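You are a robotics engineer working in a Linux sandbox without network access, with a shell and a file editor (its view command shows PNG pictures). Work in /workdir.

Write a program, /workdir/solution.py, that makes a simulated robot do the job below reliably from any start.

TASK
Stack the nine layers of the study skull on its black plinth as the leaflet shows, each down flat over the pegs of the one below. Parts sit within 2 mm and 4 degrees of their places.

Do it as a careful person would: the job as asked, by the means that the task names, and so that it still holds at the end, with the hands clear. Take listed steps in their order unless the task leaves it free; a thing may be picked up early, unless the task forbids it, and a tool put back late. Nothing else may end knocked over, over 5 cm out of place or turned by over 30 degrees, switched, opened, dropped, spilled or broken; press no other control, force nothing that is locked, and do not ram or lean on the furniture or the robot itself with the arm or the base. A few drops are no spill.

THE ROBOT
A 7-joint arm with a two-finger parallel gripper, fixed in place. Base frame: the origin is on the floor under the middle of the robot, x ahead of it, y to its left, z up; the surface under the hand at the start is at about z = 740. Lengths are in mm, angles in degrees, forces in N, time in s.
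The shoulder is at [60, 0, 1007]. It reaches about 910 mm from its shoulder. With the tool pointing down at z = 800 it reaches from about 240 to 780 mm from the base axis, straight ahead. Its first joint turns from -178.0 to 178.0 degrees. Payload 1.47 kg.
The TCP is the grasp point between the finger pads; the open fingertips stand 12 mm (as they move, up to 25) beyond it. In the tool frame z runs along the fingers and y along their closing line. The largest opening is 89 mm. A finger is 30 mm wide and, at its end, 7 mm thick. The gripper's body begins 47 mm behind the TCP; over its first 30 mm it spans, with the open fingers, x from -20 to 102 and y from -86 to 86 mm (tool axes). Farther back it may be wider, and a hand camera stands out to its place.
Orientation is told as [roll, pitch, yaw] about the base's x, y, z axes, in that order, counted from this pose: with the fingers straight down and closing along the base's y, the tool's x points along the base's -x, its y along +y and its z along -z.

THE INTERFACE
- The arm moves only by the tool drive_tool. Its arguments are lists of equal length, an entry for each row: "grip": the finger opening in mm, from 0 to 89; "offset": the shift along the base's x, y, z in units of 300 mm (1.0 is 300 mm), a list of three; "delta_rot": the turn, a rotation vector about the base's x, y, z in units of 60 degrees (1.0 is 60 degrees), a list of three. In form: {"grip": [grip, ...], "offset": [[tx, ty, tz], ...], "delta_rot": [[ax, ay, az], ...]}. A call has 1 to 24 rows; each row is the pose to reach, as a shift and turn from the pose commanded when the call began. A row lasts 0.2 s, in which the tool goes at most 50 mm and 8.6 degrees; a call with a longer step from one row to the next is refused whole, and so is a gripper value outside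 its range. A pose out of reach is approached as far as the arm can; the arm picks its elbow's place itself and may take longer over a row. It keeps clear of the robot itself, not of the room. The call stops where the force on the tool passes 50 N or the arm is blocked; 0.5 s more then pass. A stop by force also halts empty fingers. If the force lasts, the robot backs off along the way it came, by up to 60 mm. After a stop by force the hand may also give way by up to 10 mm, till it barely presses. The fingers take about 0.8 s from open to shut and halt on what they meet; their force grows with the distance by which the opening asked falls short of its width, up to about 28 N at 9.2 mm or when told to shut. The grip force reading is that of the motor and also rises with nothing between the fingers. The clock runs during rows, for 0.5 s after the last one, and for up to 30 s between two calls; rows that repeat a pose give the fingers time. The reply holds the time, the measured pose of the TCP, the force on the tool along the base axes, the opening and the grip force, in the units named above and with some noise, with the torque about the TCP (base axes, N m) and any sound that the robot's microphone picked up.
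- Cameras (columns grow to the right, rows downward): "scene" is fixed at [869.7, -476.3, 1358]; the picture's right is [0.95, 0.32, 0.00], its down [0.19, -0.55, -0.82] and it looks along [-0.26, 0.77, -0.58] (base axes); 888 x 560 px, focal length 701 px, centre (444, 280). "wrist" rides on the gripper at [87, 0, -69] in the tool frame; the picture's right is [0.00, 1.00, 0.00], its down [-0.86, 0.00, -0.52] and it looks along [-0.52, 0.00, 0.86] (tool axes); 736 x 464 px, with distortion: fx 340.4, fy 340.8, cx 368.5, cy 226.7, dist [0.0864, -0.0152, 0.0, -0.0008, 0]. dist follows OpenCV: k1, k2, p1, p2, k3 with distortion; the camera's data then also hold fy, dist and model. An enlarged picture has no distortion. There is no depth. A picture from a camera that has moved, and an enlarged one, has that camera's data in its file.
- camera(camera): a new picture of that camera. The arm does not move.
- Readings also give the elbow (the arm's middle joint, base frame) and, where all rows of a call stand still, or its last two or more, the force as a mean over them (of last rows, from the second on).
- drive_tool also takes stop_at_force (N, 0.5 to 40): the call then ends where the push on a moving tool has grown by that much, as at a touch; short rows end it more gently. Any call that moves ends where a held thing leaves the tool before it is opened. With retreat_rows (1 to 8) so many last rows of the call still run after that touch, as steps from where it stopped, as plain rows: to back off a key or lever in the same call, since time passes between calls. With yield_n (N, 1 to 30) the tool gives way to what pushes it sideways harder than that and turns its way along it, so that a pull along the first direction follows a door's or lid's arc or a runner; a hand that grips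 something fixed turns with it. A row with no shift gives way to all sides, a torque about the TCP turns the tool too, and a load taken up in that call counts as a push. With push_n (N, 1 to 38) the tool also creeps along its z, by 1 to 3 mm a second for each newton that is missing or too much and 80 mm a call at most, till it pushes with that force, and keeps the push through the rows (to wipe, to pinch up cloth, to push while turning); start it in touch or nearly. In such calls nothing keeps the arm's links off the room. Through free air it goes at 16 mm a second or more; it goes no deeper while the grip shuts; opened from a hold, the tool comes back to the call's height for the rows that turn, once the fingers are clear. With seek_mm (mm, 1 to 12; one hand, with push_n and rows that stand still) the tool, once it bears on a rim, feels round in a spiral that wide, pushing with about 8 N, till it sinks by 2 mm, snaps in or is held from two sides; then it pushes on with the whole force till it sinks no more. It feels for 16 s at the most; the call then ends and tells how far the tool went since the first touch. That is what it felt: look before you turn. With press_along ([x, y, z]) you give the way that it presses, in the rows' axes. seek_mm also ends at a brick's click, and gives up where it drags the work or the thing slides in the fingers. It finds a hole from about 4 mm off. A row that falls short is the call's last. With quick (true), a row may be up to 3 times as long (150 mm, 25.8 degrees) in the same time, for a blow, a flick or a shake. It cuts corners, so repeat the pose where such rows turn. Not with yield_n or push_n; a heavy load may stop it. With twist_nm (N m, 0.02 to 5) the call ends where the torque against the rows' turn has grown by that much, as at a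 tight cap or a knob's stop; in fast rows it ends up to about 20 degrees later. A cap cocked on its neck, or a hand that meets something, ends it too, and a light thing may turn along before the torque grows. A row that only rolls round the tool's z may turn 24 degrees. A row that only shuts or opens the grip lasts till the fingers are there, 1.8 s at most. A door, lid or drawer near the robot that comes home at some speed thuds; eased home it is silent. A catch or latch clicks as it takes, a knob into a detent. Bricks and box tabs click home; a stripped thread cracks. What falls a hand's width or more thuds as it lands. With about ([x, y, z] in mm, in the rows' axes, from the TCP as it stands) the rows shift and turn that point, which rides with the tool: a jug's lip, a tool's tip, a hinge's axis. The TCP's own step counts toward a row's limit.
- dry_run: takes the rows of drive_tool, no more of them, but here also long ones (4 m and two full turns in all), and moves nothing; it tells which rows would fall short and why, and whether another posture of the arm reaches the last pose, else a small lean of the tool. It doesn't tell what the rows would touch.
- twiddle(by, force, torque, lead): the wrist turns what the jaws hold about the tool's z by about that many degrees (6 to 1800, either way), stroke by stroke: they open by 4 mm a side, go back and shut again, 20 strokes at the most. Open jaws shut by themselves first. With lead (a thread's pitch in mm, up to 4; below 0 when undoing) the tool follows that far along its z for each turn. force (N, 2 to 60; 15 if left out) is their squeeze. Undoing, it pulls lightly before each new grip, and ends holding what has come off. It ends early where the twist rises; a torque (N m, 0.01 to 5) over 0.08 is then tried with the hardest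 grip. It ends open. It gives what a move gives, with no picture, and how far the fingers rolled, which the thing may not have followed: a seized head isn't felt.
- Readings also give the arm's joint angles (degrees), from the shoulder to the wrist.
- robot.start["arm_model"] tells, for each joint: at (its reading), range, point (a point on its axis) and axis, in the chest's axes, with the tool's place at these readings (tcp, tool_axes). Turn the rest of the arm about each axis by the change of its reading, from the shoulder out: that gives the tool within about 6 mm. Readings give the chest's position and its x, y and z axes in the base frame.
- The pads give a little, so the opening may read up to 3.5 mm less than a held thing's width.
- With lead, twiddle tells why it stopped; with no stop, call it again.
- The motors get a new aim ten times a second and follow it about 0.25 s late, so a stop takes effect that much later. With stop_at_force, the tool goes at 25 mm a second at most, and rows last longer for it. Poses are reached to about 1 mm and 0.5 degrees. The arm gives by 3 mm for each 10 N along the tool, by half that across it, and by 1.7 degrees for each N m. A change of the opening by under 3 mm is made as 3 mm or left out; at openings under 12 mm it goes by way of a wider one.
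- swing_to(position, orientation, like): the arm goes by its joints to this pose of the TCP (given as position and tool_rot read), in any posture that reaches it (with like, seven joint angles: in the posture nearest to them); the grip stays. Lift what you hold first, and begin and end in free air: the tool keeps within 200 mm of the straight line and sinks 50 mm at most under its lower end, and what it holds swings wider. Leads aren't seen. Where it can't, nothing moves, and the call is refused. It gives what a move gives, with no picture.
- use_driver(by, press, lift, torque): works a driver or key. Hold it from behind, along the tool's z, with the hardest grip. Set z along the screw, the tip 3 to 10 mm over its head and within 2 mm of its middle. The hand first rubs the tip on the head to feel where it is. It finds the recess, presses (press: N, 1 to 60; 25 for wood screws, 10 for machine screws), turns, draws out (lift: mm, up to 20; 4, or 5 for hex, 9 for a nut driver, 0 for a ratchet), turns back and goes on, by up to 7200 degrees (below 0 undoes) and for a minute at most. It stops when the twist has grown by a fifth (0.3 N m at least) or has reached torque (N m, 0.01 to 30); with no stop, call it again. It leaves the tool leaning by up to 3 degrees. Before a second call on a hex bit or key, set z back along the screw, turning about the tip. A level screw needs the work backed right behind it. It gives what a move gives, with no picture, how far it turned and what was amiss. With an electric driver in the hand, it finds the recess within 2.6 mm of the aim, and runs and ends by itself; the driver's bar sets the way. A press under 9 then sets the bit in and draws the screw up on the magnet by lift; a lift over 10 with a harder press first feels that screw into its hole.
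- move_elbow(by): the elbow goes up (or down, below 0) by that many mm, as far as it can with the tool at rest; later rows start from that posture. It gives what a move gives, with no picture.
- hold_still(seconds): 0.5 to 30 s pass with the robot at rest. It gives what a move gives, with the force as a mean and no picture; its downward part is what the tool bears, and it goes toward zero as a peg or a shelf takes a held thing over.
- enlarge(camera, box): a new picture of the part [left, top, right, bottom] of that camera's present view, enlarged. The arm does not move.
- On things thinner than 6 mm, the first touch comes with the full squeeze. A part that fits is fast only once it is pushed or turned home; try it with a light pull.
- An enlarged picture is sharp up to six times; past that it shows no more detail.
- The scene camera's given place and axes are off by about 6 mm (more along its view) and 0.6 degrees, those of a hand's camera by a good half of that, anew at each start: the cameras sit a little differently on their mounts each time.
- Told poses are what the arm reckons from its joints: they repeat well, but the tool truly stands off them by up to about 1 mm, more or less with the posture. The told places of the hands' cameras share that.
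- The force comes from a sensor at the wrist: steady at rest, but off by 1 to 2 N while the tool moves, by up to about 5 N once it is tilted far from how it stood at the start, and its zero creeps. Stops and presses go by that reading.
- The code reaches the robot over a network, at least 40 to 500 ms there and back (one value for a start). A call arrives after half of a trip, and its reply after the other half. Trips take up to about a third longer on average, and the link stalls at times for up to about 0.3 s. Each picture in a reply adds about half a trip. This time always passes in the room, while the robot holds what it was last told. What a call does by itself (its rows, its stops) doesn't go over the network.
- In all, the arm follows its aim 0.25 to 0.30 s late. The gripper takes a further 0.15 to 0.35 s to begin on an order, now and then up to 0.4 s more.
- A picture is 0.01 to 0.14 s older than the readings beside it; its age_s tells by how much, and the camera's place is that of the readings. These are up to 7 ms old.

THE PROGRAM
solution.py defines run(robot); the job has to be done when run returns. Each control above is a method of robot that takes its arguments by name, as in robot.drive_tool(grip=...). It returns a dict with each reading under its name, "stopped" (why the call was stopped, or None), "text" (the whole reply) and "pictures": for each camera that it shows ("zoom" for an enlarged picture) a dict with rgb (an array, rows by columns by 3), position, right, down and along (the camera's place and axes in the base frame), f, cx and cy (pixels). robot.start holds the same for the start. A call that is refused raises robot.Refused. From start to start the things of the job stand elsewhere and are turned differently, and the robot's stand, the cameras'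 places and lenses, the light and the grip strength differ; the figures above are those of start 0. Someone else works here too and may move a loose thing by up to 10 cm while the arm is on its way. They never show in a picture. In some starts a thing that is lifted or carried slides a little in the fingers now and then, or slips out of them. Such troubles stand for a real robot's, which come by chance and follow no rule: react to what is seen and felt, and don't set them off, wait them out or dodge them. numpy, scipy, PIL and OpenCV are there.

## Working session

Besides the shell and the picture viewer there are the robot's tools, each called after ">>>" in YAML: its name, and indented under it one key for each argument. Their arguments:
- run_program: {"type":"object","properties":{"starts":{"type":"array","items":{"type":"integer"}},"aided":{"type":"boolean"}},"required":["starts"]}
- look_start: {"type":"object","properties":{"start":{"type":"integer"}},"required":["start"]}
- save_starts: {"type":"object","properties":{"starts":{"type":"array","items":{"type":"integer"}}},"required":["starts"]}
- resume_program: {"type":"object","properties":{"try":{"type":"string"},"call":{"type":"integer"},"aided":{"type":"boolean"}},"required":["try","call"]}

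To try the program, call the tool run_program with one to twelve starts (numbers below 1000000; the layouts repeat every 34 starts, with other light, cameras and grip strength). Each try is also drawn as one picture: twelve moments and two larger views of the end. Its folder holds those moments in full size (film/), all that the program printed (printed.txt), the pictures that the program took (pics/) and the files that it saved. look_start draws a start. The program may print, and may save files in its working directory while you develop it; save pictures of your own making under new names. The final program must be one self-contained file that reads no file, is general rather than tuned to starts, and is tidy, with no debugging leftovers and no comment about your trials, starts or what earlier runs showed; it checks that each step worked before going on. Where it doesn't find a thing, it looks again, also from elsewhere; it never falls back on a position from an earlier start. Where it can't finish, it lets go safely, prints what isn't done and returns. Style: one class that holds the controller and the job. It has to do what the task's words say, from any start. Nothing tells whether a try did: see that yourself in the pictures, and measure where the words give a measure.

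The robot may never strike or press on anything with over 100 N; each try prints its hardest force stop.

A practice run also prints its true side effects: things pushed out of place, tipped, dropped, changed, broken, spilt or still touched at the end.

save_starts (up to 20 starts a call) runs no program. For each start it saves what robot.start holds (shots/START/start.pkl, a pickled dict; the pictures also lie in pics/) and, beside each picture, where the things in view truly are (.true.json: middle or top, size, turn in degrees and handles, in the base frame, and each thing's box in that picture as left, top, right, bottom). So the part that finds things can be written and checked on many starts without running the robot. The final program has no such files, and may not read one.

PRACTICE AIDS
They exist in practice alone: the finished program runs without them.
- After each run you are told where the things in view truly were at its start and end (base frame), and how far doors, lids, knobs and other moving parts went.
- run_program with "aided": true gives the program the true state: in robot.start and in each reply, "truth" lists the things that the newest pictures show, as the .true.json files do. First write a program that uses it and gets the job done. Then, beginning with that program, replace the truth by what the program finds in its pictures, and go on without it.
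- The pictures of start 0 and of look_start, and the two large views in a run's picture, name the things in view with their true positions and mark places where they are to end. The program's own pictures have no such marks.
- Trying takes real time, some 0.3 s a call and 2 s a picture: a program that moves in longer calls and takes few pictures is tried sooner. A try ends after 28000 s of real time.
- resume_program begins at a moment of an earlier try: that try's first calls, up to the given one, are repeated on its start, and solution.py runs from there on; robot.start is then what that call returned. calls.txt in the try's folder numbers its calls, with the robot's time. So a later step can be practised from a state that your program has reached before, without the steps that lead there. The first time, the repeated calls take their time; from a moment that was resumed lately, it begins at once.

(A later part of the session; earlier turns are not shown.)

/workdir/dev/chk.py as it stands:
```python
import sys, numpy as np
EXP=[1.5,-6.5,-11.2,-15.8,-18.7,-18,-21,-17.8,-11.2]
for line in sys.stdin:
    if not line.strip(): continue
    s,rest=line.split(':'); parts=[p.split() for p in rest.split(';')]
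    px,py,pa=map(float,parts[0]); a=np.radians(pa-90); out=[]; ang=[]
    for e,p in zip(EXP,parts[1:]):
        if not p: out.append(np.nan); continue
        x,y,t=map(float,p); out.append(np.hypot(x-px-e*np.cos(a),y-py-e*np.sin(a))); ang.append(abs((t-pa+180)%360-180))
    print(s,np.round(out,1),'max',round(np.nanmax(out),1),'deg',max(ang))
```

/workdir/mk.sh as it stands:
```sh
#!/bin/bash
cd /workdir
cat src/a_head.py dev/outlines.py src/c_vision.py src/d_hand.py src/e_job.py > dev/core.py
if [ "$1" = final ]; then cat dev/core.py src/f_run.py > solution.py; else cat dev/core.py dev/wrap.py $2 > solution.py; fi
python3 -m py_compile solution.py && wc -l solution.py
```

View /workdir/runs/034_start247/film.png

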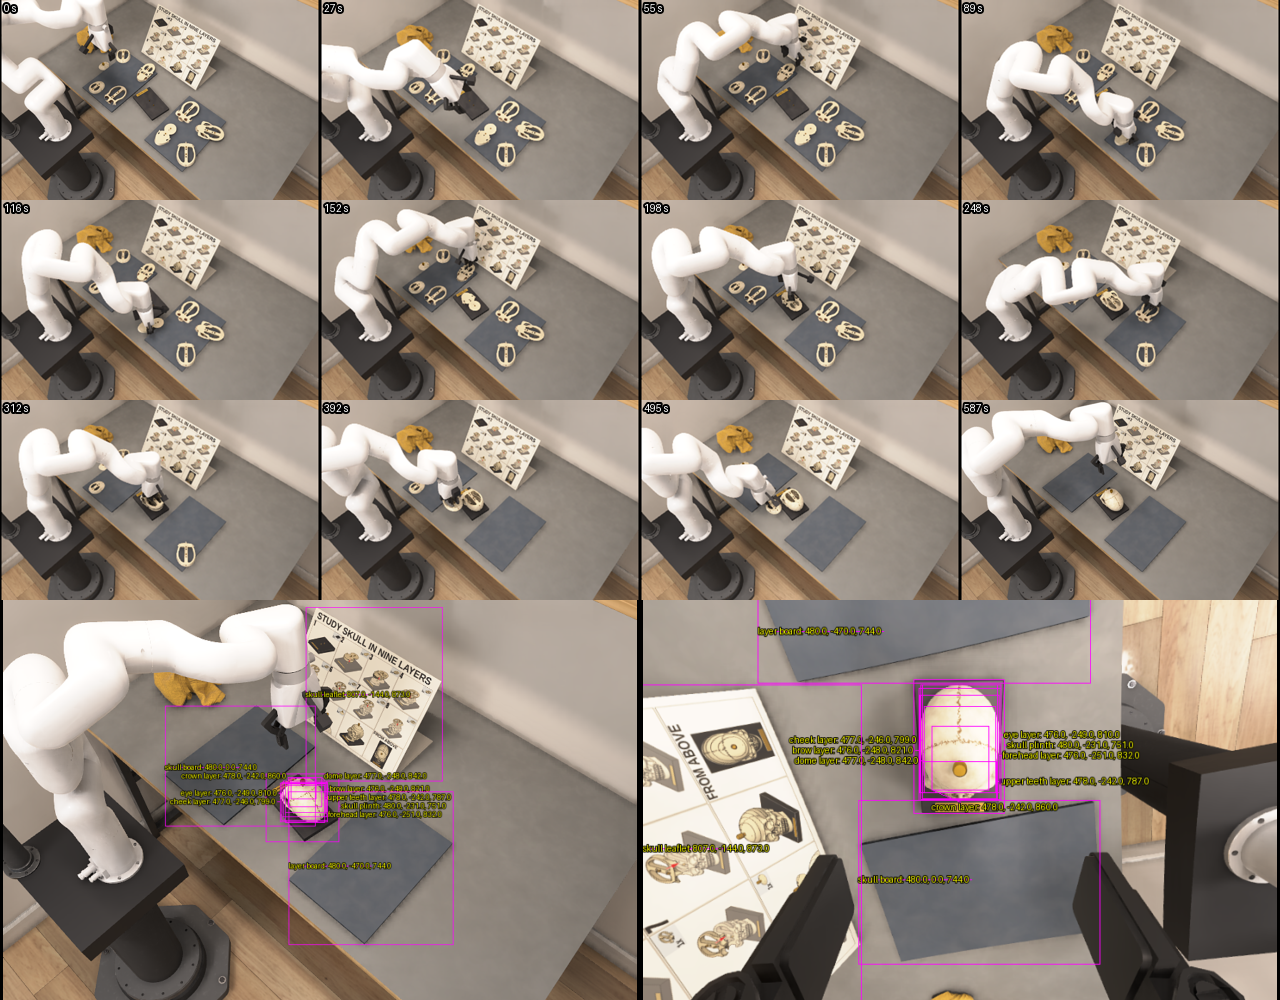

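>>> run_program:
  starts: [250,251,252,253,254,255,256,257,258,259,260,261]

```text
start 250: the program ran to its end; ended at 443 s after 223 calls; force stops 0; side effects: none; picture: runs/035_start250/film.png
truly, at the start (base frame, mm): skull plinth middle [361.0, -228.0, 751.0], turned -86.0 degrees; chin layer middle [379.0, -405.0, 757.0], turned -92.0 degrees; lower teeth layer middle [558.0, -84.0, 757.0], turned -31.0 degrees; upper teeth layer middle [584.0, -544.0, 757.0], turned 179.0 degrees; cheek layer middle [555.0, -411.0, 757.0], turned -92.0 degrees; eye layer middle [418.0, -24.0, 757.0], turned -5.0 degrees; brow layer middle [371.0, -523.0, 757.0], turned -92.0 degrees; forehead layer middle [606.0, 130.0, 754.0], turned -93.0 degrees; dome layer middle [308.0, 59.0, 756.0], turned -90.0 degrees; crown layer middle [415.0, 164.0, 754.0], turned -71.0 degrees; layer board middle [465.0, -467.0, 744.0], turned -92.0 degrees; skull board middle [430.0, 0.0, 744.0], turned -90.0 degrees
truly, at the end (base frame, mm): skull plinth middle [371.0, -232.0, 751.0], turned -85.0 degrees; chin layer middle [370.0, -233.0, 765.0], turned -85.0 degrees; lower teeth layer middle [378.0, -232.0, 776.0], turned -85.0 degrees; upper teeth layer middle [382.0, -232.0, 787.0], turned -85.0 degrees; cheek layer middle [387.0, -231.0, 799.0], turned -85.0 degrees; eye layer middle [390.0, -230.0, 810.0], turned -85.0 degrees; brow layer middle [389.0, -230.0, 821.0], turned -85.0 degrees; forehead layer middle [392.0, -230.0, 832.0], turned -85.0 degrees; dome layer middle [389.0, -230.0, 842.0], turned -84.0 degrees; crown layer middle [382.0, -231.0, 860.0], turned -84.0 degrees; skull board middle [430.0, 0.0, 744.0], turned -90.0 degrees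; layer board middle [466.0, -469.0, 744.0], turned -91.0 degrees
Trouble: the fingers did not get hold of the dome layer.
All nine layers are stacked.

start 251: the program ran to its end; ended at 548 s after 248 calls; force stops 0; side effects: none; picture: runs/035_start251/film.png
truly, at the start (base frame, mm): skull plinth middle [511.0, 245.0, 751.0], turned 155.0 degrees; chin layer middle [619.0, 109.0, 757.0], turned -50.0 degrees; lower teeth layer middle [466.0, 474.0, 757.0], turned -45.0 degrees; upper teeth layer middle [826.0, 130.0, 757.0], turned -50.0 degrees; cheek layer middle [753.0, 223.0, 757.0], turned -50.0 degrees; eye layer middle [331.0, 329.0, 757.0], turned -10.0 degrees; brow layer middle [697.0, -3.0, 757.0], turned 8.0 degrees; forehead layer middle [415.0, 628.0, 757.0], turned -82.0 degrees; dome layer middle [191.0, 442.0, 756.0], turned -86.0 degrees; crown layer middle [254.0, 541.0, 759.0], turned -18.0 degrees; skull board middle [364.0, 454.0, 744.0], turned -45.0 degrees
truly, at the end (base frame, mm): skull plinth middle [511.0, 245.0, 751.0], turned 155.0 degrees; chin layer middle [511.0, 246.0, 765.0], turned 155.0 degrees; lower teeth layer middle [508.0, 238.0, 776.0], turned 155.0 degrees; upper teeth layer middle [506.0, 234.0, 787.0], turned 156.0 degrees; cheek layer middle [505.0, 230.0, 799.0], turned 156.0 degrees; eye layer middle [504.0, 227.0, 810.0], turned 155.0 degrees; brow layer middle [505.0, 228.0, 821.0], turned 155.0 degrees; forehead layer middle [503.0, 225.0, 832.0], turned 155.0 degrees; dome layer middle [504.0, 229.0, 842.0], turned 155.0 degrees; crown layer middle [507.0, 235.0, 860.0], turned 156.0 degrees; layer board middle [724.0, 121.0, 744.0], turned -50.0 degrees; skull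 board middle [364.0, 454.0, 744.0], turned -45.0 degrees; skull leaflet middle [783.0, 518.0, 873.0], turned -48.0 degrees
All nine layers are stacked.

start 252: the program ran to its end; ended at 452 s after 223 calls; force stops 0; side effects: none; picture: runs/035_start252/film.png
truly, at the start (base frame, mm): skull plinth middle [505.0, -185.0, 751.0], turned -90.0 degrees; chin layer middle [392.0, -361.0, 757.0], turned -90.0 degrees; lower teeth layer middle [627.0, -26.0, 757.0], turned -145.0 degrees; upper teeth layer middle [564.0, -479.0, 757.0], turned -90.0 degrees; cheek layer middle [604.0, -346.0, 757.0], turned 8.0 degrees; eye layer middle [428.0, -31.0, 757.0], turned -89.0 degrees; brow layer middle [383.0, -484.0, 757.0], turned 17.0 degrees; forehead layer middle [714.0, 217.0, 749.0], turned 179.0 degrees; dome layer middle [432.0, 186.0, 753.0], turned -74.0 degrees; crown layer middle [379.0, 80.0, 762.0], turned 31.0 degrees; skull board middle [489.0, 43.0, 744.0], turned -86.0 degrees
truly, at the end (base frame, mm): skull plinth middle [505.0, -185.0, 751.0], turned -90.0 degrees; chin layer middle [503.0, -185.0, 765.0], turned -90.0 degrees; lower teeth layer middle [511.0, -185.0, 776.0], turned -90.0 degrees; upper teeth layer middle [517.0, -185.0, 787.0], turned -90.0 degrees; cheek layer middle [522.0, -185.0, 799.0], turned -90.0 degrees; eye layer middle [524.0, -185.0, 810.0], turned -90.0 degrees; brow layer middle [523.0, -185.0, 821.0], turned -90.0 degrees; forehead layer middle [526.0, -185.0, 832.0], turned -90.0 degrees; dome layer middle [523.0, -185.0, 842.0], turned -90.0 degrees; crown layer middle [516.0, -185.0, 860.0], turned -90.0 degrees; skull leaflet middle [822.0, -138.0, 873.0], turned -91.0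 degrees; skull board middle [489.0, 43.0, 744.0], turned -86.0 degrees; layer board middle [480.0, -420.0, 744.0], turned -90.0 degrees
All nine layers are stacked.

start 253: the program ran to its end; ended at 494 s after 252 calls; force stops 0; side effects: none; picture: runs/035_start253/film.png
truly, at the start (base frame, mm): skull plinth middle [483.0, 351.0, 751.0], turned 133.0 degrees; chin layer middle [590.0, 139.0, 757.0], turned -43.0 degrees; lower teeth layer middle [437.0, 516.0, 757.0], turned -42.0 degrees; upper teeth layer middle [837.0, 178.0, 757.0], turned 155.0 degrees; cheek layer middle [710.0, 268.0, 757.0], turned -43.0 degrees; eye layer middle [156.0, 522.0, 753.0], turned -40.0 degrees; brow layer middle [673.0, 56.0, 757.0], turned -43.0 degrees; forehead layer middle [383.0, 628.0, 757.0], turned 142.0 degrees; dome layer middle [342.0, 409.0, 756.0], turned -131.0 degrees; crown layer middle [258.0, 481.0, 762.0], turned 143.0 degrees; layer board middle [693.0, 163.0, 744.0], turned -43.0 degrees
truly, at the end (base frame, mm): skull plinth middle [483.0, 352.0, 751.0], turned 133.0 degrees; chin layer middle [484.0, 353.0, 765.0], turned 134.0 degrees; lower teeth layer middle [478.0, 348.0, 776.0], turned 134.0 degrees; upper teeth layer middle [475.0, 344.0, 787.0], turned 134.0 degrees; cheek layer middle [471.0, 341.0, 799.0], turned 133.0 degrees; eye layer middle [469.0, 339.0, 810.0], turned 133.0 degrees; brow layer middle [471.0, 340.0, 821.0], turned 133.0 degrees; forehead layer middle [468.0, 338.0, 832.0], turned 134.0 degrees; dome layer middle [470.0, 340.0, 842.0], turned 134.0 degrees; crown layer middle [475.0, 345.0, 860.0], turned 134.0 degrees; skull board middle [336.0, 491.0, 744.0], turned -42.0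 degrees; skull leaflet middle [727.0, 593.0, 873.0], turned -36.0 degrees; layer board middle [693.0, 163.0, 744.0], turned -43.0 degrees
All nine layers are stacked.

start 254: the program ran to its end; ended at 492 s after 232 calls; force stops 0; side effects: none; picture: runs/035_start254/film.png
truly, at the start (base frame, mm): skull plinth middle [583.0, 328.0, 751.0], turned -137.0 degrees; chin layer middle [576.0, 62.0, 757.0], turned -49.0 degrees; lower teeth layer middle [475.0, 459.0, 757.0], turned 118.0 degrees; upper teeth layer middle [783.0, 85.0, 757.0], turned -49.0 degrees; cheek layer middle [709.0, 177.0, 757.0], turned -49.0 degrees; eye layer middle [356.0, 210.0, 754.0], turned -61.0 degrees; brow layer middle [658.0, -56.0, 757.0], turned -20.0 degrees; forehead layer middle [361.0, 577.0, 757.0], turned 159.0 degrees; dome layer middle [238.0, 491.0, 755.0], turned -177.0 degrees; crown layer middle [394.0, 352.0, 762.0], turned -27.0 degrees; skull board middle [339.0, 410.0, 744.0], turned -45.0 degrees; yellow t-shirt middle [175.0, 718.0, 775.0], its own corners (two of the hem, then the upper outer ends) [[115.0, 743.0, 741.0], [184.0, 740.0, 741.0], [240.0, 637.0, 742.0], [164.0, 673.0, 741.0]], the middle of its top edge [172.0, 692.0, 817.0], 17% lying open
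truly, at the end (base frame, mm): skull plinth middle [583.0, 328.0, 751.0], turned -137.0 degrees; upper teeth layer middle [592.0, 320.0, 787.0], turned -137.0 degrees; cheek layer middle [595.0, 316.0, 799.0], turned -137.0 degrees; eye layer middle [598.0, 314.0, 810.0], turned -137.0 degrees; brow layer middle [597.0, 314.0, 821.0], turned -137.0 degrees; forehead layer middle [599.0, 311.0, 832.0], turned -136.0 degrees; dome layer middle [596.0, 314.0, 842.0], turned -136.0 degrees; crown layer middle [591.0, 319.0, 860.0], turned -136.0 degrees; skull leaflet middle [711.0, 537.0, 873.0], turned -37.0 degrees; layer board middle [681.0, 75.0, 744.0], turned -49.0 degrees; skull board middle [339.0, 410.0, 744.0], turned -45.0 degrees
All nine layers are stacked.

start 255: the program ran to its end; ended at 525 s after 240 calls; force stops 0; side effects: none; picture: runs/035_start255/film.png
truly, at the start (base frame, mm): skull plinth middle [436.0, 242.0, 751.0], turned 56.0 degrees; chin layer middle [541.0, 94.0, 757.0], turned -44.0 degrees; lower teeth layer middle [389.0, 497.0, 757.0], turned -39.0 degrees; upper teeth layer middle [771.0, 152.0, 757.0], turned -55.0 degrees; cheek layer middle [663.0, 221.0, 757.0], turned -44.0 degrees; eye layer middle [279.0, 362.0, 757.0], turned -39.0 degrees; brow layer middle [627.0, -31.0, 757.0], turned 126.0 degrees; forehead layer middle [340.0, 643.0, 757.0], turned -32.0 degrees; dome layer middle [166.0, 409.0, 756.0], turned -39.0 degrees; crown layer middle [181.0, 551.0, 759.0], turned 119.0 degrees; skull board middle [289.0, 467.0, 744.0], turned -39.0 degrees; yellow t-shirt middle [140.0, 754.0, 775.0], its own corners (two of the hem, then the upper outer ends) [[80.0, 778.0, 741.0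], [149.0, 776.0, 741.0], [205.0, 672.0, 742.0], [129.0, 708.0, 741.0]], the middle of its top edge [136.0, 728.0, 817.0], 17% lying open
truly, at the end (base frame, mm): skull plinth middle [436.0, 242.0, 751.0], turned 56.0 degrees; chin layer middle [437.0, 241.0, 765.0], turned 56.0 degrees; lower teeth layer middle [430.0, 245.0, 776.0], turned 56.0 degrees; upper teeth layer middle [426.0, 248.0, 787.0], turned 56.0 degrees; cheek layer middle [423.0, 251.0, 799.0], turned 56.0 degrees; eye layer middle [420.0, 253.0, 810.0], turned 56.0 degrees; brow layer middle [421.0, 252.0, 821.0], turned 56.0 degrees; forehead layer middle [418.0, 254.0, 832.0], turned 56.0 degrees; dome layer middle [421.0, 253.0, 842.0], turned 57.0 degrees; crown layer middle [427.0, 249.0, 860.0], turned 57.0 degrees; layer board middle [645.0, 116.0, 744.0], turned -44.0 degrees; skull board middle [289.0, 467.0, 744.0], turned -39.0 degrees
All nine layers are stacked.

start 256: the program ran to its end; ended at 478 s after 258 calls; force stops 0; side effects: none; picture: runs/035_start256/film.png
truly, at the start (base frame, mm): skull plinth middle [401.0, 495.0, 751.0], turned -47.0 degrees; chin layer middle [471.0, 298.0, 757.0], turned -47.0 degrees; lower teeth layer middle [301.0, 641.0, 757.0], turned -45.0 degrees; upper teeth layer middle [710.0, 334.0, 757.0], turned -131.0 degrees; cheek layer middle [600.0, 419.0, 757.0], turned -47.0 degrees; eye layer middle [199.0, 521.0, 757.0], turned 81.0 degrees; brow layer middle [583.0, 229.0, 757.0], turned 41.0 degrees; forehead layer middle [237.0, 744.0, 757.0], turned -45.0 degrees; dome layer middle [8.0, 647.0, 752.0], turned -25.0 degrees; crown layer middle [88.0, 743.0, 754.0], turned -142.0 degrees; layer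 board middle [576.0, 315.0, 744.0], turned -47.0 degrees; skull board middle [198.0, 622.0, 744.0], turned -45.0 degrees
truly, at the end (base frame, mm): skull plinth middle [401.0, 495.0, 751.0], turned -47.0 degrees; chin layer middle [400.0, 494.0, 765.0], turned -47.0 degrees; lower teeth layer middle [405.0, 499.0, 776.0], turned -47.0 degrees; upper teeth layer middle [408.0, 502.0, 787.0], turned -47.0 degrees; cheek layer middle [412.0, 506.0, 799.0], turned -47.0 degrees; eye layer middle [415.0, 508.0, 810.0], turned -47.0 degrees; brow layer middle [414.0, 507.0, 821.0], turned -47.0 degrees; forehead layer middle [417.0, 508.0, 832.0], turned -47.0 degrees; dome layer middle [414.0, 506.0, 842.0], turned -46.0 degrees; crown layer middle [409.0, 502.0, 860.0], turned -46.0 degrees; skull leaflet middle [582.0, 740.0, 873.0], turned -45.0 degrees; skull board middle [198.0, 622.0, 744.0], turned -45.0 degrees; layer board middle [576.0, 315.0, 744.0], turned -47.0 degrees
All nine layers are stacked.

start 257: the program ran to its end; ended at 474 s after 230 calls; force stops 0; side effects: none; picture: runs/035_start257/film.png
truly, at the start (base frame, mm): skull plinth middle [626.0, 287.0, 751.0], turned -65.0 degrees; chin layer middle [638.0, 57.0, 757.0], turned -45.0 degrees; lower teeth layer middle [524.0, 448.0, 757.0], turned -30.0 degrees; upper teeth layer middle [877.0, 82.0, 757.0], turned 163.0 degrees; cheek layer middle [763.0, 182.0, 757.0], turned -45.0 degrees; eye layer middle [393.0, 276.0, 757.0], turned 131.0 degrees; brow layer middle [744.0, -33.0, 757.0], turned -150.0 degrees; forehead layer middle [505.0, 592.0, 754.0], turned -46.0 degrees; dome layer middle [268.0, 377.0, 756.0], turned 98.0 degrees; crown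 layer middle [329.0, 499.0, 762.0], turned -69.0 degrees; skull board middle [397.0, 410.0, 744.0], turned -47.0 degrees
truly, at the end (base frame, mm): skull plinth middle [626.0, 287.0, 751.0], turned -65.0 degrees; chin layer middle [625.0, 287.0, 765.0], turned -65.0 degrees; lower teeth layer middle [632.0, 289.0, 776.0], turned -65.0 degrees; upper teeth layer middle [636.0, 292.0, 787.0], turned -65.0 degrees; cheek layer middle [640.0, 294.0, 799.0], turned -65.0 degrees; eye layer middle [643.0, 295.0, 810.0], turned -65.0 degrees; brow layer middle [641.0, 295.0, 821.0], turned -65.0 degrees; forehead layer middle [645.0, 296.0, 832.0], turned -65.0 degrees; dome layer middle [642.0, 295.0, 842.0], turned -64.0 degrees; crown layer middle [636.0, 292.0, 860.0], turned -64.0 degrees; skull leaflet middle [842.0, 413.0, 873.0], turned -43.0 degrees; layer board middle [742.0, 78.0, 744.0], turned -45.0 degrees; skull board middle [397.0, 410.0, 744.0], turned -47.0 degrees
All nine layers are stacked.

start 258: the program ran to its end; ended at 577 s after 260 calls; force stops 0; side effects: none; picture: runs/035_start258/film.png
truly, at the start (base frame, mm): skull plinth middle [538.0, 255.0, 751.0], turned -40.0 degrees; chin layer middle [580.0, 50.0, 757.0], turned -46.0 degrees; lower teeth layer middle [442.0, 429.0, 757.0], turned -45.0 degrees; upper teeth layer middle [849.0, 124.0, 757.0], turned 149.0 degrees; cheek layer middle [707.0, 172.0, 757.0], turned -46.0 degrees; eye layer middle [333.0, 315.0, 757.0], turned 20.0 degrees; brow layer middle [659.0, -38.0, 757.0], turned -46.0 degrees; forehead layer middle [339.0, 585.0, 756.0], turned -126.0 degrees; dome layer middle [201.0, 396.0, 756.0], turned -140.0 degrees; crown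 layer middle [243.0, 507.0, 759.0], turned 87.0 degrees; skull board middle [339.0, 410.0, 744.0], turned -45.0 degrees; layer board middle [685.0, 68.0, 744.0], turned -46.0 degrees; skull leaflet middle [697.0, 505.0, 873.0], turned -49.0 degrees
truly, at the end (base frame, mm): skull plinth middle [538.0, 255.0, 751.0], turned -40.0 degrees; chin layer middle [537.0, 253.0, 765.0], turned -40.0 degrees; lower teeth layer middle [543.0, 259.0, 776.0], turned -40.0 degrees; upper teeth layer middle [546.0, 262.0, 787.0], turned -41.0 degrees; cheek layer middle [549.0, 266.0, 799.0], turned -41.0 degrees; eye layer middle [551.0, 269.0, 810.0], turned -41.0 degrees; brow layer middle [550.0, 268.0, 821.0], turned -40.0 degrees; forehead layer middle [552.0, 270.0, 832.0], turned -40.0 degrees; dome layer middle [549.0, 268.0, 842.0], turned -40.0 degrees; crown layer middle [545.0, 263.0, 860.0], turned -39.0 degrees; skull leaflet middle [697.0, 505.0, 873.0], turned -49.0 degrees; layer board middle [685.0, 68.0, 744.0], turned -46.0 degrees; skull board middle [339.0, 410.0, 744.0], turned -45.0 degrees
Trouble: the brow layer has slipped out of the fingers.
Trouble: the brow layer has slipped out of the fingers.
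All nine layers are stacked.

start 259: the program ran to its end; ended at 552 s after 268 calls; force stops 0; side effects: none; picture: runs/035_start259/film.png
truly, at the start (base frame, mm): skull plinth middle [593.0, 344.0, 751.0], turned 134.0 degrees; chin layer middle [611.0, 91.0, 757.0], turned -42.0 degrees; lower teeth layer middle [494.0, 485.0, 757.0], turned -64.0 degrees; upper teeth layer middle [867.0, 163.0, 757.0], turned 176.0 degrees; cheek layer middle [729.0, 221.0, 757.0], turned -42.0 degrees; eye layer middle [365.0, 338.0, 757.0], turned -49.0 degrees; brow layer middle [743.0, 47.0, 757.0], turned 48.0 degrees; forehead layer middle [424.0, 610.0, 757.0], turned 76.0 degrees; dome layer middle [262.0, 404.0, 756.0], turned -49.0 degrees; crown layer middle [238.0, 532.0, 754.0], turned -133.0 degrees
truly, at the end (base frame, mm): skull plinth middle [593.0, 344.0, 751.0], turned 134.0 degrees; chin layer middle [594.0, 345.0, 765.0], turned 134.0 degrees; lower teeth layer middle [589.0, 340.0, 776.0], turned 135.0 degrees; upper teeth layer middle [585.0, 337.0, 787.0], turned 134.0 degrees; cheek layer middle [581.0, 333.0, 799.0], turned 134.0 degrees; eye layer middle [579.0, 331.0, 810.0], turned 134.0 degrees; brow layer middle [580.0, 332.0, 821.0], turned 135.0 degrees; forehead layer middle [577.0, 330.0, 832.0], turned 135.0 degrees; dome layer middle [580.0, 333.0, 842.0], turned 135.0 degrees; crown layer middle [585.0, 338.0, 860.0], turned 135.0 degrees; skull leaflet middle [817.0, 511.0, 873.0], turned -49.0 degrees; skull board middle [392.0, 440.0, 744.0], turned -49.0 degrees; layer board middle [714.0, 116.0, 744.0], turned -42.0 degrees
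Trouble: the fingers did not get hold of the crown layer.
All nine layers are stacked.

start 260: the program ran to its end; ended at 530 s after 251 calls; force stops 0; side effects: none; picture: runs/035_start260/film.png
truly, at the start (base frame, mm): skull plinth middle [533.0, -241.0, 751.0], turned 69.0 degrees; chin layer middle [416.0, -431.0, 757.0], turned -86.0 degrees; lower teeth layer middle [571.0, -42.0, 757.0], turned -89.0 degrees; upper teeth layer middle [595.0, -537.0, 757.0], turned -86.0 degrees; cheek layer middle [591.0, -419.0, 757.0], turned -86.0 degrees; eye layer middle [397.0, -46.0, 757.0], turned -89.0 degrees; brow layer middle [420.0, -549.0, 757.0], turned -86.0 degrees; forehead layer middle [672.0, 89.0, 755.0], turned 102.0 degrees; dome layer middle [350.0, 86.0, 756.0], turned 83.0 degrees; crown layer middle [489.0, 164.0, 754.0], turned 54.0 degrees; skull board middle [484.0, 15.0, 744.0], turned -89.0 degrees
truly, at the end (base frame, mm): skull plinth middle [533.0, -241.0, 751.0], turned 69.0 degrees; chin layer middle [534.0, -242.0, 765.0], turned 69.0 degrees; lower teeth layer middle [527.0, -239.0, 776.0], turned 69.0 degrees; upper teeth layer middle [522.0, -237.0, 787.0], turned 69.0 degrees; cheek layer middle [518.0, -236.0, 799.0], turned 69.0 degrees; eye layer middle [515.0, -235.0, 810.0], turned 69.0 degrees; brow layer middle [516.0, -235.0, 821.0], turned 70.0 degrees; forehead layer middle [513.0, -234.0, 832.0], turned 70.0 degrees; dome layer middle [516.0, -235.0, 842.0], turned 70.0 degrees; crown layer middle [523.0, -238.0, 860.0], turned 70.0 degrees; skull leaflet middle [826.0, -253.0, 873.0], turned -86.0 degrees; layer board middle [508.0, -484.0, 744.0], turned -86.0 degrees; skull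 board middle [484.0, 15.0, 744.0], turned -89.0 degrees
All nine layers are stacked.

start 261: the program ran to its end; ended at 554 s after 278 calls; force stops 0; side effects: none; picture: runs/035_start261/film.png
truly, at the start (base frame, mm): skull plinth middle [491.0, -131.0, 751.0], turned -96.0 degrees; chin layer middle [392.0, -306.0, 757.0], turned -93.0 degrees; lower teeth layer middle [590.0, 20.0, 757.0], turned -122.0 degrees; upper teeth layer middle [590.0, -467.0, 757.0], turned 129.0 degrees; cheek layer middle [640.0, -315.0, 757.0], turned -82.0 degrees; eye layer middle [374.0, 37.0, 757.0], turned 121.0 degrees; brow layer middle [400.0, -454.0, 757.0], turned 78.0 degrees; forehead layer middle [633.0, 171.0, 757.0], turned 112.0 degrees; dome layer middle [358.0, 159.0, 756.0], turned -90.0 degrees; crown layer middle [402.0, 255.0, 754.0], turned -82.0 degrees; skull board middle [480.0, 100.0, 744.0], turned -90.0 degrees
truly, at the end (base frame, mm): skull plinth middle [490.0, -131.0, 751.0], turned -96.0 degrees; chin layer middle [489.0, -131.0, 765.0], turned -95.0 degrees; lower teeth layer middle [497.0, -132.0, 776.0], turned -95.0 degrees; upper teeth layer middle [502.0, -132.0, 787.0], turned -95.0 degrees; cheek layer middle [507.0, -133.0, 799.0], turned -95.0 degrees; eye layer middle [510.0, -133.0, 810.0], turned -95.0 degrees; brow layer middle [508.0, -134.0, 821.0], turned -95.0 degrees; forehead layer middle [511.0, -134.0, 832.0], turned -95.0 degrees; dome layer middle [508.0, -133.0, 842.0], turned -95.0 degrees; crown layer middle [501.0, -133.0, 860.0], turned -95.0 degrees; skull board middle [480.0, 100.0, 744.0], turned -90.0 degrees; layer board middle [478.0, -369.0, 744.0], turned -93.0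 degrees; skull leaflet middle [844.0, -137.0, 873.0], turned -85.0 degrees
Trouble: the brow layer has slipped out of the fingers.
Trouble: the forehead layer has slipped out of the fingers.
Trouble: the dome layer has slipped out of the fingers.
All nine layers are stacked.
```

```bash
cd /workdir && python3 dev/chk.py <<'E'
250: 371 -232 -85;370 -233 -85;378 -232 -85;382 -232 -85;387 -231 -85;390 -230 -85;389 -230 -85;392 -230 -85;389 -230 -84;382 -231 -84
251: 511 245 155;511 246 155;508 238 155;506 234 156;505 230 156;504 227 155;505 228 155;503 225 155;504 229 155;507 235 156
252: 505 -185 -90;503 -185 -90;511 -185 -90;517 -185 -90;522 -185 -90;524 -185 -90;523 -185 -90;526 -185 -90;523 -185 -90;516 -185 -90
253: 483 352 133;484 353 134;478 348 134;475 344 134;471 341 133;469 339 133;471 340 133;468 338 134;470 340 134;475 345 134
254: 583 328 -137;;;592 320 -137;595 316 -137;598 314 -137;597 314 -137;599 311 -136;596 314 -136;591 319 -136
255: 436 242 56;437 241 56;430 245 56;426 248 56;423 251 56;420 253 56;421 252 56;418 254 56;421 253 57;427 249 57
256: 401 495 -47;400 494 -47;405 499 -47;408 502 -47;412 506 -47;415 508 -47;414 507 -47;417 508 -47;414 506 -46;409 502 -46
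257: 626 287 -65;625 287 -65;632 289 -65;636 292 -65;640 294 -65;643 295 -65;641 295 -65;645 296 -65;642 295 -64;636 292 -64
258: 538 255 -40;537 253 -40;543 259 -40;546 262 -41;549 266 -41;551 269 -41;550 268 -40;552 270 -40;549 268 -40;545 263 -39
259: 593 344 134;594 345 134;589 340 135;585 337 134;581 333 134;579 331 134;580 332 135;577 330 135;580 333 135;585 338 135
260: 533 -241 69;534 -242 69;527 -239 69;522 -237 69;518 -236 69;515 -235 69;516 -235 70;513 -234 70;516 -235 70;523 -238 70
261: 490 -131 -96;489 -131 -95;497 -132 -95;502 -132 -95;507 -133 -95;510 -133 -95;508 -134 -95;511 -134 -95;508 -133 -95;501 -133 -95
E
ls runs/035_start250/pics | grep -c png; head -30 runs/035_start250/calls.txt; cat dev/sheet.py
```

```text
250 [1.  0.8 1.  0.5 0.5 0.4 0.2 0.5 0.2] max 1.0 deg 1.0
251 [0.7 1.1 0.9 1.  1.4 1.7 1.3 0.5 0.7] max 1.7 deg 1.0
252 [0.5 0.5 0.8 1.2 0.3 0.  0.  0.2 0.2] max 1.2 deg 0.0
253 [0.1 0.5 0.4 0.5 0.4 1.2 0.5 0.1 0.7] max 1.2 deg 1.0
254 [nan nan 1.4 1.3 2.3 1.9 2.3 1.3 0.9] max 2.3 deg 1.0
255 [0.3 0.9 0.8 0.2 0.7 0.1 0.6 1.1 0.8] max 1.1 deg 1.0
256 [0.1 0.9 1.4 0.6 0.4 0.3 1.5 1.1 0.7] max 1.5 deg 1.0
257 [0.7 0.8 0.3 0.5 0.1 1.4 0.1 0.5 0.3] max 1.4 deg 1.0
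258 [0.9 1.3 1.8 1.4 1.  0.9 1.2 0.8 0.6] max 1.8 deg 1.0
259 [0.1 0.8 0.8 0.6 0.5 0.5 1.1 1.4 1.8] max 1.8 deg 1.0
260 [0.6 0.3 0.5 0.7 0.9 0.5 0.7 0.5 1.1] max 1.1 deg 1.0
261 [0.5 0.6 0.9 1.3 1.4 1.1 0.8 0.3 0.8] max 1.4 deg 1.0
61
1 1.8 s drive_tool
2 6.9 s drive_tool
3 8.9 s drive_tool
4 9.0 s enlarge
5 12.1 s drive_tool
6 12.2 s enlarge
7 18.9 s drive_tool
8 19.0 s enlarge
9 26.5 s drive_tool
10 26.6 s enlarge
11 34.5 s drive_tool
12 35.9 s drive_tool
13 36.0 s enlarge
14 42.2 s drive_tool
15 44.6 s drive_tool
16 44.7 s enlarge
17 50.3 s drive_tool
18 50.6 s enlarge
19 53.6 s drive_tool
20 53.7 s enlarge
21 58.1 s drive_tool
22 58.2 s enlarge
23 63.4 s drive_tool
24 66.2 s drive_tool
25 66.3 s enlarge
26 70.7 s drive_tool
27 70.8 s enlarge
28 76.1 s drive_tool
29 77.3 s drive_tool
30 77.4 s enlarge
import sys,json,glob,numpy as np,cv2
d=sys.argv[1]; a,b=int(sys.argv[2]),int(sys.argv[3]); cols=int(sys.argv[4]) if len(sys.argv)>4 else 6
fs=[f for f in glob.glob(f'/workdir/runs/{d}/pics/*.png') if a<=int(f.split('/')[-1].split('_')[0])<=b]
fs.sort(key=lambda f:int(f.split('/')[-1].split('_')[0]))
W=1800//cols; H=W*2//3; T=[]
for f in fs:
    im=cv2.imread(f); s=min(W/im.shape[1],H/im.shape[0]); im=cv2.resize(im,None,fx=s,fy=s,interpolation=cv2.INTER_AREA)[:H,:W]
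    t=np.zeros((H,W,3),np.uint8); t[:im.shape[0],:im.shape[1]]=im; cv2.putText(t,f.split('/')[-1][:-4],(3,16),0,0.55,(0,0,255),2); T.append(t)
while len(T)%cols: T.append(np.zeros((H,W,3),np.uint8))
cv2.imwrite('/workdir/a.png',np.vstack([np.hstack(T[i:i+cols]) for i in range(0,len(T),cols)])); print(len(fs))
```

View /workdir/runs/035_start250/film.png

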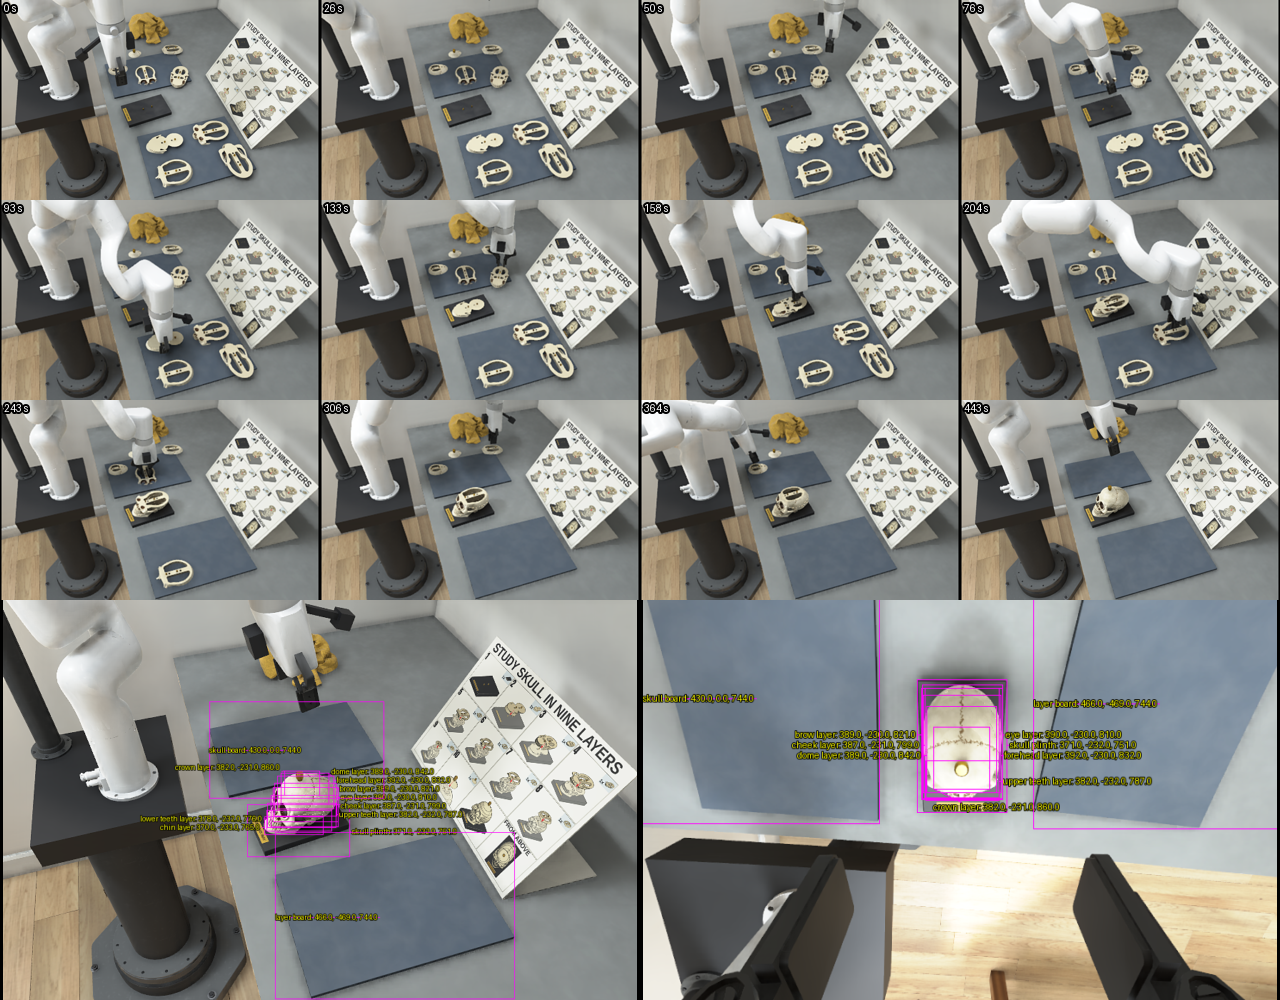

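```bash
cd /workdir && cat dev/wrap.py && cat tr.sh && ./mk.sh
```

```text
# ---------------- practice-only logging
import pickle, time, traceback
CX={'chin':9.2,'lower teeth':12.5,'upper teeth':-3.5,'cheek':2.9,'eye':-12.1,'brow':.4,'forehead':-14.1,'dome':.4,'crown':-4.2,'plinth':7}
def wrap(a): return (a+180)%360-180
def pstr(T): return str(np.round(T[:3,3],2).tolist())+str(np.round(turn_of(T),2).tolist())
class Spy:
    def __init__(s,robot): s.r=robot; s.start=robot.start; s.Refused=robot.Refused; s.f=open('trace.txt','w'); s.truth={}; s.pic=None; s.n=0
    def log(s,*a): print(*a,file=s.f); s.f.flush()
    def __getattr__(s,k):
        def call(**kw):
            r=getattr(s.r,k)(**kw); s.n+=1
            if 'position' in r and k!='camera':
                extra=[l for l in r['text'].split('\n') if l.split(':')[0] not in ('clock','position','tool_rot','force','wrist_torque','gripper_width','finger_force','joint angles','elbow','chest position','chest axes',"joints allow a turn about the tool's z of")]
                s.log('   .',s.n,k[:5],len(kw.get('grip',[])),r['clock'],r['position'],r['tool_rot'],'F',r['force'],'w',r['gripper_width'],'ff',r['finger_force'],'q',[round(q) for q in r["joint angles"]],r['stopped'] or '',' '.join(extra)[:200])
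            else: s.pic=list(r['pictures'].values())[0]
            t=r.get('truth')
            if t:
                for x in (t['things'] if isinstance(t,dict) else t):
                    n=x['name'].replace(' layer','').replace('skull ','')
                    if n in CX:
                        o=s.truth.get(n)
                        if o and (np.abs(np.subtract(o['centre'],x['centre'])).max()>1.5) and not (s.job.held and s.job.held.name==n): s.log('   T moved',n,o['centre'],o.get('yaw'),'->',x['centre'],x.get('yaw'),x.get('tilt'))
                        s.truth[n]=x
            return r
        return call
class Dev(SkullStacker):
    rec=[]
    def match(s,view,name,guess,*a,**k):
        f=super().match(view,name,guess,*a,**k)
        who=traceback.extract_stack()[-2].name
        if who=='locate' and not f and s.rec and s.rec[-1].get('n')==s.robot.n: return f
        s.rec.append(dict(n=s.robot.n,who=who,name=name,guess=guess,a=a,k=k,pic=cv2.imencode('.png',s.robot.pic['rgb'])[1],f=view.f,centre=view.centre,camera=view.camera,free=cv2.imencode('.png',view.free)[1],tool=s.tool,found=f and f.pose,truth=dict(s.robot.truth),width=s.width))
        s.robot.log(' M',len(s.rec)-1,who,name,'NONE' if not f else f'sup {f.support:.2f} sc {f.score:.2f} vs guess {pstr(inverse(guess)@f.pose)} z {f.pose[2,3]:.2f} tilt {tilt_of(f.pose):.2f}')
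        return f
    def calibrate(s):
        super().calibrate(); s.robot.log('MOUNT',pstr(s.mount_error))
    def calibrate_height(s):
        super().calibrate_height(); s.robot.log('MOUNT',pstr(s.mount_error))
    def calibrate_tips(s,floor):
        r=super().calibrate_tips(floor); s.robot.log('TIPS',s.tip_error[2,3].round(2),r); print('tips',s.tip_error[2,3].round(2)); return r
    def nudge(s,name):
        s.robot.log('NUDGE',name); s.offs.append('N'); p=s.pegs.copy(); super().nudge(name); s.robot.log(' nudged by',pstr(inverse(p)@s.pegs))
    def pick_out(s,view,best,middle):
        super().pick_out(view,best,middle); s.robot.log('SURVEY',{k[:5]:round(float(v),2) for k,v in best.items()})
    def pick(s,name,**k):
        s.robot.log('PICK',name); return super().pick(name,**k)
    def approach(s,name,d):
        h=super().approach(name,d); s.robot.log(' HOLD x',h.x,'pitch',round(tilt_of(h.tool)),'open',h.opening,'cost',round(h.cost,1),'firm',h.firm,'direct',h.direct,'r/roll',s.polar(s.places[name]@h.tool)[[1,5]].round()); return h
    def seek_holes(s): super().seek_holes(); s.robot.log('SEEK',[l for l in s.reply['text'].split('\n') if 'went since' in l],s.reply['stopped'])
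    def let_go(s):
        n=s.robot.n; name=s.held.name; super().let_go()
        if s.robot.n>n+4: print('HANG',name,s.robot.n-n)
    def set_aside(s): s.robot.log('SET ASIDE'); super().set_aside()
    def locate(s,name): s.robot.log('LOCATE',name); super().locate(name); s.robot.log(' located',pstr(s.places[name]))
    def find_stack(s): s.robot.log('FIND STACK'); super().find_stack()
    def clear_hand(s): s.robot.log('TROUBLE'); super().clear_hand()
    def find_leaflet(s): super().find_leaflet(); s.robot.log('LEAFLET',pstr(s.places['leaflet']) if 'leaflet' in s.places else 'NONE')
    def is_seated(s,name):
        r=super().is_seated(name); s.robot.log(' SEATED',name,r,pstr(s.offset),'trim',s.trim.round(2)); s.offs.append(s.offset[:2,3].round(1).tolist()); return r
    offs=[]
    def feel_down(s,goal,force):
        g=super().feel_down(goal,force); s.robot.log(' feel_down left',round(g,2),'xy',np.round((s.tool-goal)[:2,3],2)); return g
def run(robot):
    spy=Spy(robot); d=Dev(spy); spy.job=d; t0=time.time()
    try:
        d.work()
        if spy.truth:
            spy.camera(camera='scene'); T=spy.truth; p=T['plinth']; C=dict(zip(LAYERS,(8.5,11.5,-4.2,2.2,-11.7,0,-14,.2,-4.2))); Z=(765,776,787,799,810,821,832,842,860)
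            P=shift(*p['centre'][:2])@spin(z=p['yaw']-90)@shift(-7); e=[]
            for i,n in enumerate(LAYERS):
                q=(P@seat(i)@shift(C[n]))[:2,3]; e.append((round(float(np.linalg.norm(q-T[n]['centre'][:2])),1),round(T[n]['centre'][2]-Z[i]),round(wrap(T[n]['yaw']-p['yaw']))))
            print('END err',str(e).replace(', ',','))
    except Exception: traceback.print_exc()
    finally:
        pickle.dump(d.rec,open('rec.pkl','wb')); print('real',round(time.time()-t0),'calls',spy.n,'clock',d.reply['clock'],'offsets',str(d.offs).replace(', ',','))
#!/bin/bash
# tr.sh RUN_start : trace without the plain calls
grep -v "^   \." /workdir/runs/$1/trace.txt | cut -c1-${2:-170}
1317 solution.py
```

>>> run_program:
  starts: [250,254]
  aided: true

```text
start 250: the program ran to its end; ended at 402 s after 209 calls; force stops 0; side effects: none; picture: runs/036_start250/film.png
truly, at the start (base frame, mm): skull plinth middle [361.0, -228.0, 751.0], turned -86.0 degrees; chin layer middle [379.0, -405.0, 757.0], turned -92.0 degrees; lower teeth layer middle [558.0, -84.0, 757.0], turned -31.0 degrees; upper teeth layer middle [584.0, -544.0, 757.0], turned 179.0 degrees; cheek layer middle [555.0, -411.0, 757.0], turned -92.0 degrees; eye layer middle [418.0, -24.0, 757.0], turned -5.0 degrees; brow layer middle [371.0, -523.0, 757.0], turned -92.0 degrees; forehead layer middle [606.0, 130.0, 754.0], turned -93.0 degrees; dome layer middle [308.0, 59.0, 756.0], turned -90.0 degrees; crown layer middle [415.0, 164.0, 754.0], turned -71.0 degrees; layer board middle [465.0, -467.0, 744.0], turned -92.0 degrees; skull board middle [430.0, 0.0, 744.0], turned -90.0 degrees
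truly, at the end (base frame, mm): skull plinth middle [361.0, -228.0, 751.0], turned -86.0 degrees; chin layer middle [360.0, -228.0, 765.0], turned -86.0 degrees; lower teeth layer middle [368.0, -228.0, 776.0], turned -86.0 degrees; upper teeth layer middle [372.0, -228.0, 787.0], turned -86.0 degrees; cheek layer middle [377.0, -227.0, 799.0], turned -86.0 degrees; eye layer middle [380.0, -226.0, 810.0], turned -86.0 degrees; brow layer middle [380.0, -226.0, 821.0], turned -86.0 degrees; forehead layer middle [383.0, -227.0, 832.0], turned -86.0 degrees; dome layer middle [380.0, -227.0, 842.0], turned -85.0 degrees; crown layer middle [373.0, -227.0, 860.0], turned -85.0 degrees; skull board middle [430.0, 0.0, 744.0], turned -90.0 degrees; layer board middle [465.0, -467.0, 744.0], turned -92.0 degrees
tips -0.29
All nine layers are stacked.
END err [(0.5,0,0),(0.7,0,0),(0.8,0,0),(0.3,0,0),(0.8,0,0),(1.3,0,0),(1.1,0,0),(1.3,0,1),(0.9,0,1)]
real 390 calls 209 clock 401.4 offsets [[-0.3,0.1],[-0.4,-0.3],[-0.1,-0.1],[-0.8,0.6],[0.3,0.8],[-0.0,-0.2],[-0.2,-0.3],[0.4,0.2],[-0.5,0.1]]

start 254: the program ran to its end; ended at 569 s after 271 calls; force stops 0; side effects: none; picture: runs/036_start254/film.png
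truly, at the start (base frame, mm): skull plinth middle [583.0, 328.0, 751.0], turned -137.0 degrees; chin layer middle [576.0, 62.0, 757.0], turned -49.0 degrees; lower teeth layer middle [475.0, 459.0, 757.0], turned 118.0 degrees; upper teeth layer middle [783.0, 85.0, 757.0], turned -49.0 degrees; cheek layer middle [709.0, 177.0, 757.0], turned -49.0 degrees; eye layer middle [356.0, 210.0, 754.0], turned -61.0 degrees; brow layer middle [658.0, -56.0, 757.0], turned -20.0 degrees; forehead layer middle [361.0, 577.0, 757.0], turned 159.0 degrees; dome layer middle [238.0, 491.0, 755.0], turned -177.0 degrees; crown layer middle [394.0, 352.0, 762.0], turned -27.0 degrees; skull board middle [339.0, 410.0, 744.0], turned -45.0 degrees; yellow t-shirt middle [175.0, 718.0, 775.0], its own corners (two of the hem, then the upper outer ends) [[115.0, 743.0, 741.0], [184.0, 740.0, 741.0], [240.0, 637.0, 742.0], [164.0, 673.0, 741.0]], the middle of its top edge [172.0, 692.0, 817.0], 17% lying open
truly, at the end (base frame, mm): skull plinth middle [583.0, 328.0, 751.0], turned -137.0 degrees; lower teeth layer middle [588.0, 323.0, 776.0], turned -137.0 degrees; upper teeth layer middle [592.0, 319.0, 787.0], turned -137.0 degrees; cheek layer middle [595.0, 316.0, 799.0], turned -137.0 degrees; eye layer middle [598.0, 314.0, 810.0], turned -137.0 degrees; brow layer middle [597.0, 314.0, 821.0], turned -137.0 degrees; forehead layer middle [599.0, 312.0, 832.0], turned -136.0 degrees; dome layer middle [596.0, 314.0, 842.0], turned -136.0 degrees; crown layer middle [592.0, 320.0, 860.0], turned -136.0 degrees; skull leaflet middle [711.0, 537.0, 873.0], turned -37.0 degrees; layer board middle [681.0, 75.0, 744.0], turned -49.0 degrees; skull board middle [339.0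, 410.0, 744.0], turned -45.0 degrees
tips 1.64
All nine layers are stacked.
END err [(0.1,0,0),(0.6,0,0),(1.6,0,0),(1.3,0,0),(2.3,0,0),(1.9,0,0),(1.8,0,1),(1.3,0,1),(1.4,0,1)]
real 563 calls 271 clock 568.3 offsets [[-0.1,0.0],[-0.3,0.6],[-0.7,0.7],[-0.8,-0.8],'N',[-0.2,1.3],'N',[0.6,0.8],[-0.3,-0.3],[0.2,-0.8],[-0.6,0.2],[-1.1,-0.8],'N',[0.2,-0.7],[-1.3,-0.1],'N',[-0.8,-0.1]]
```

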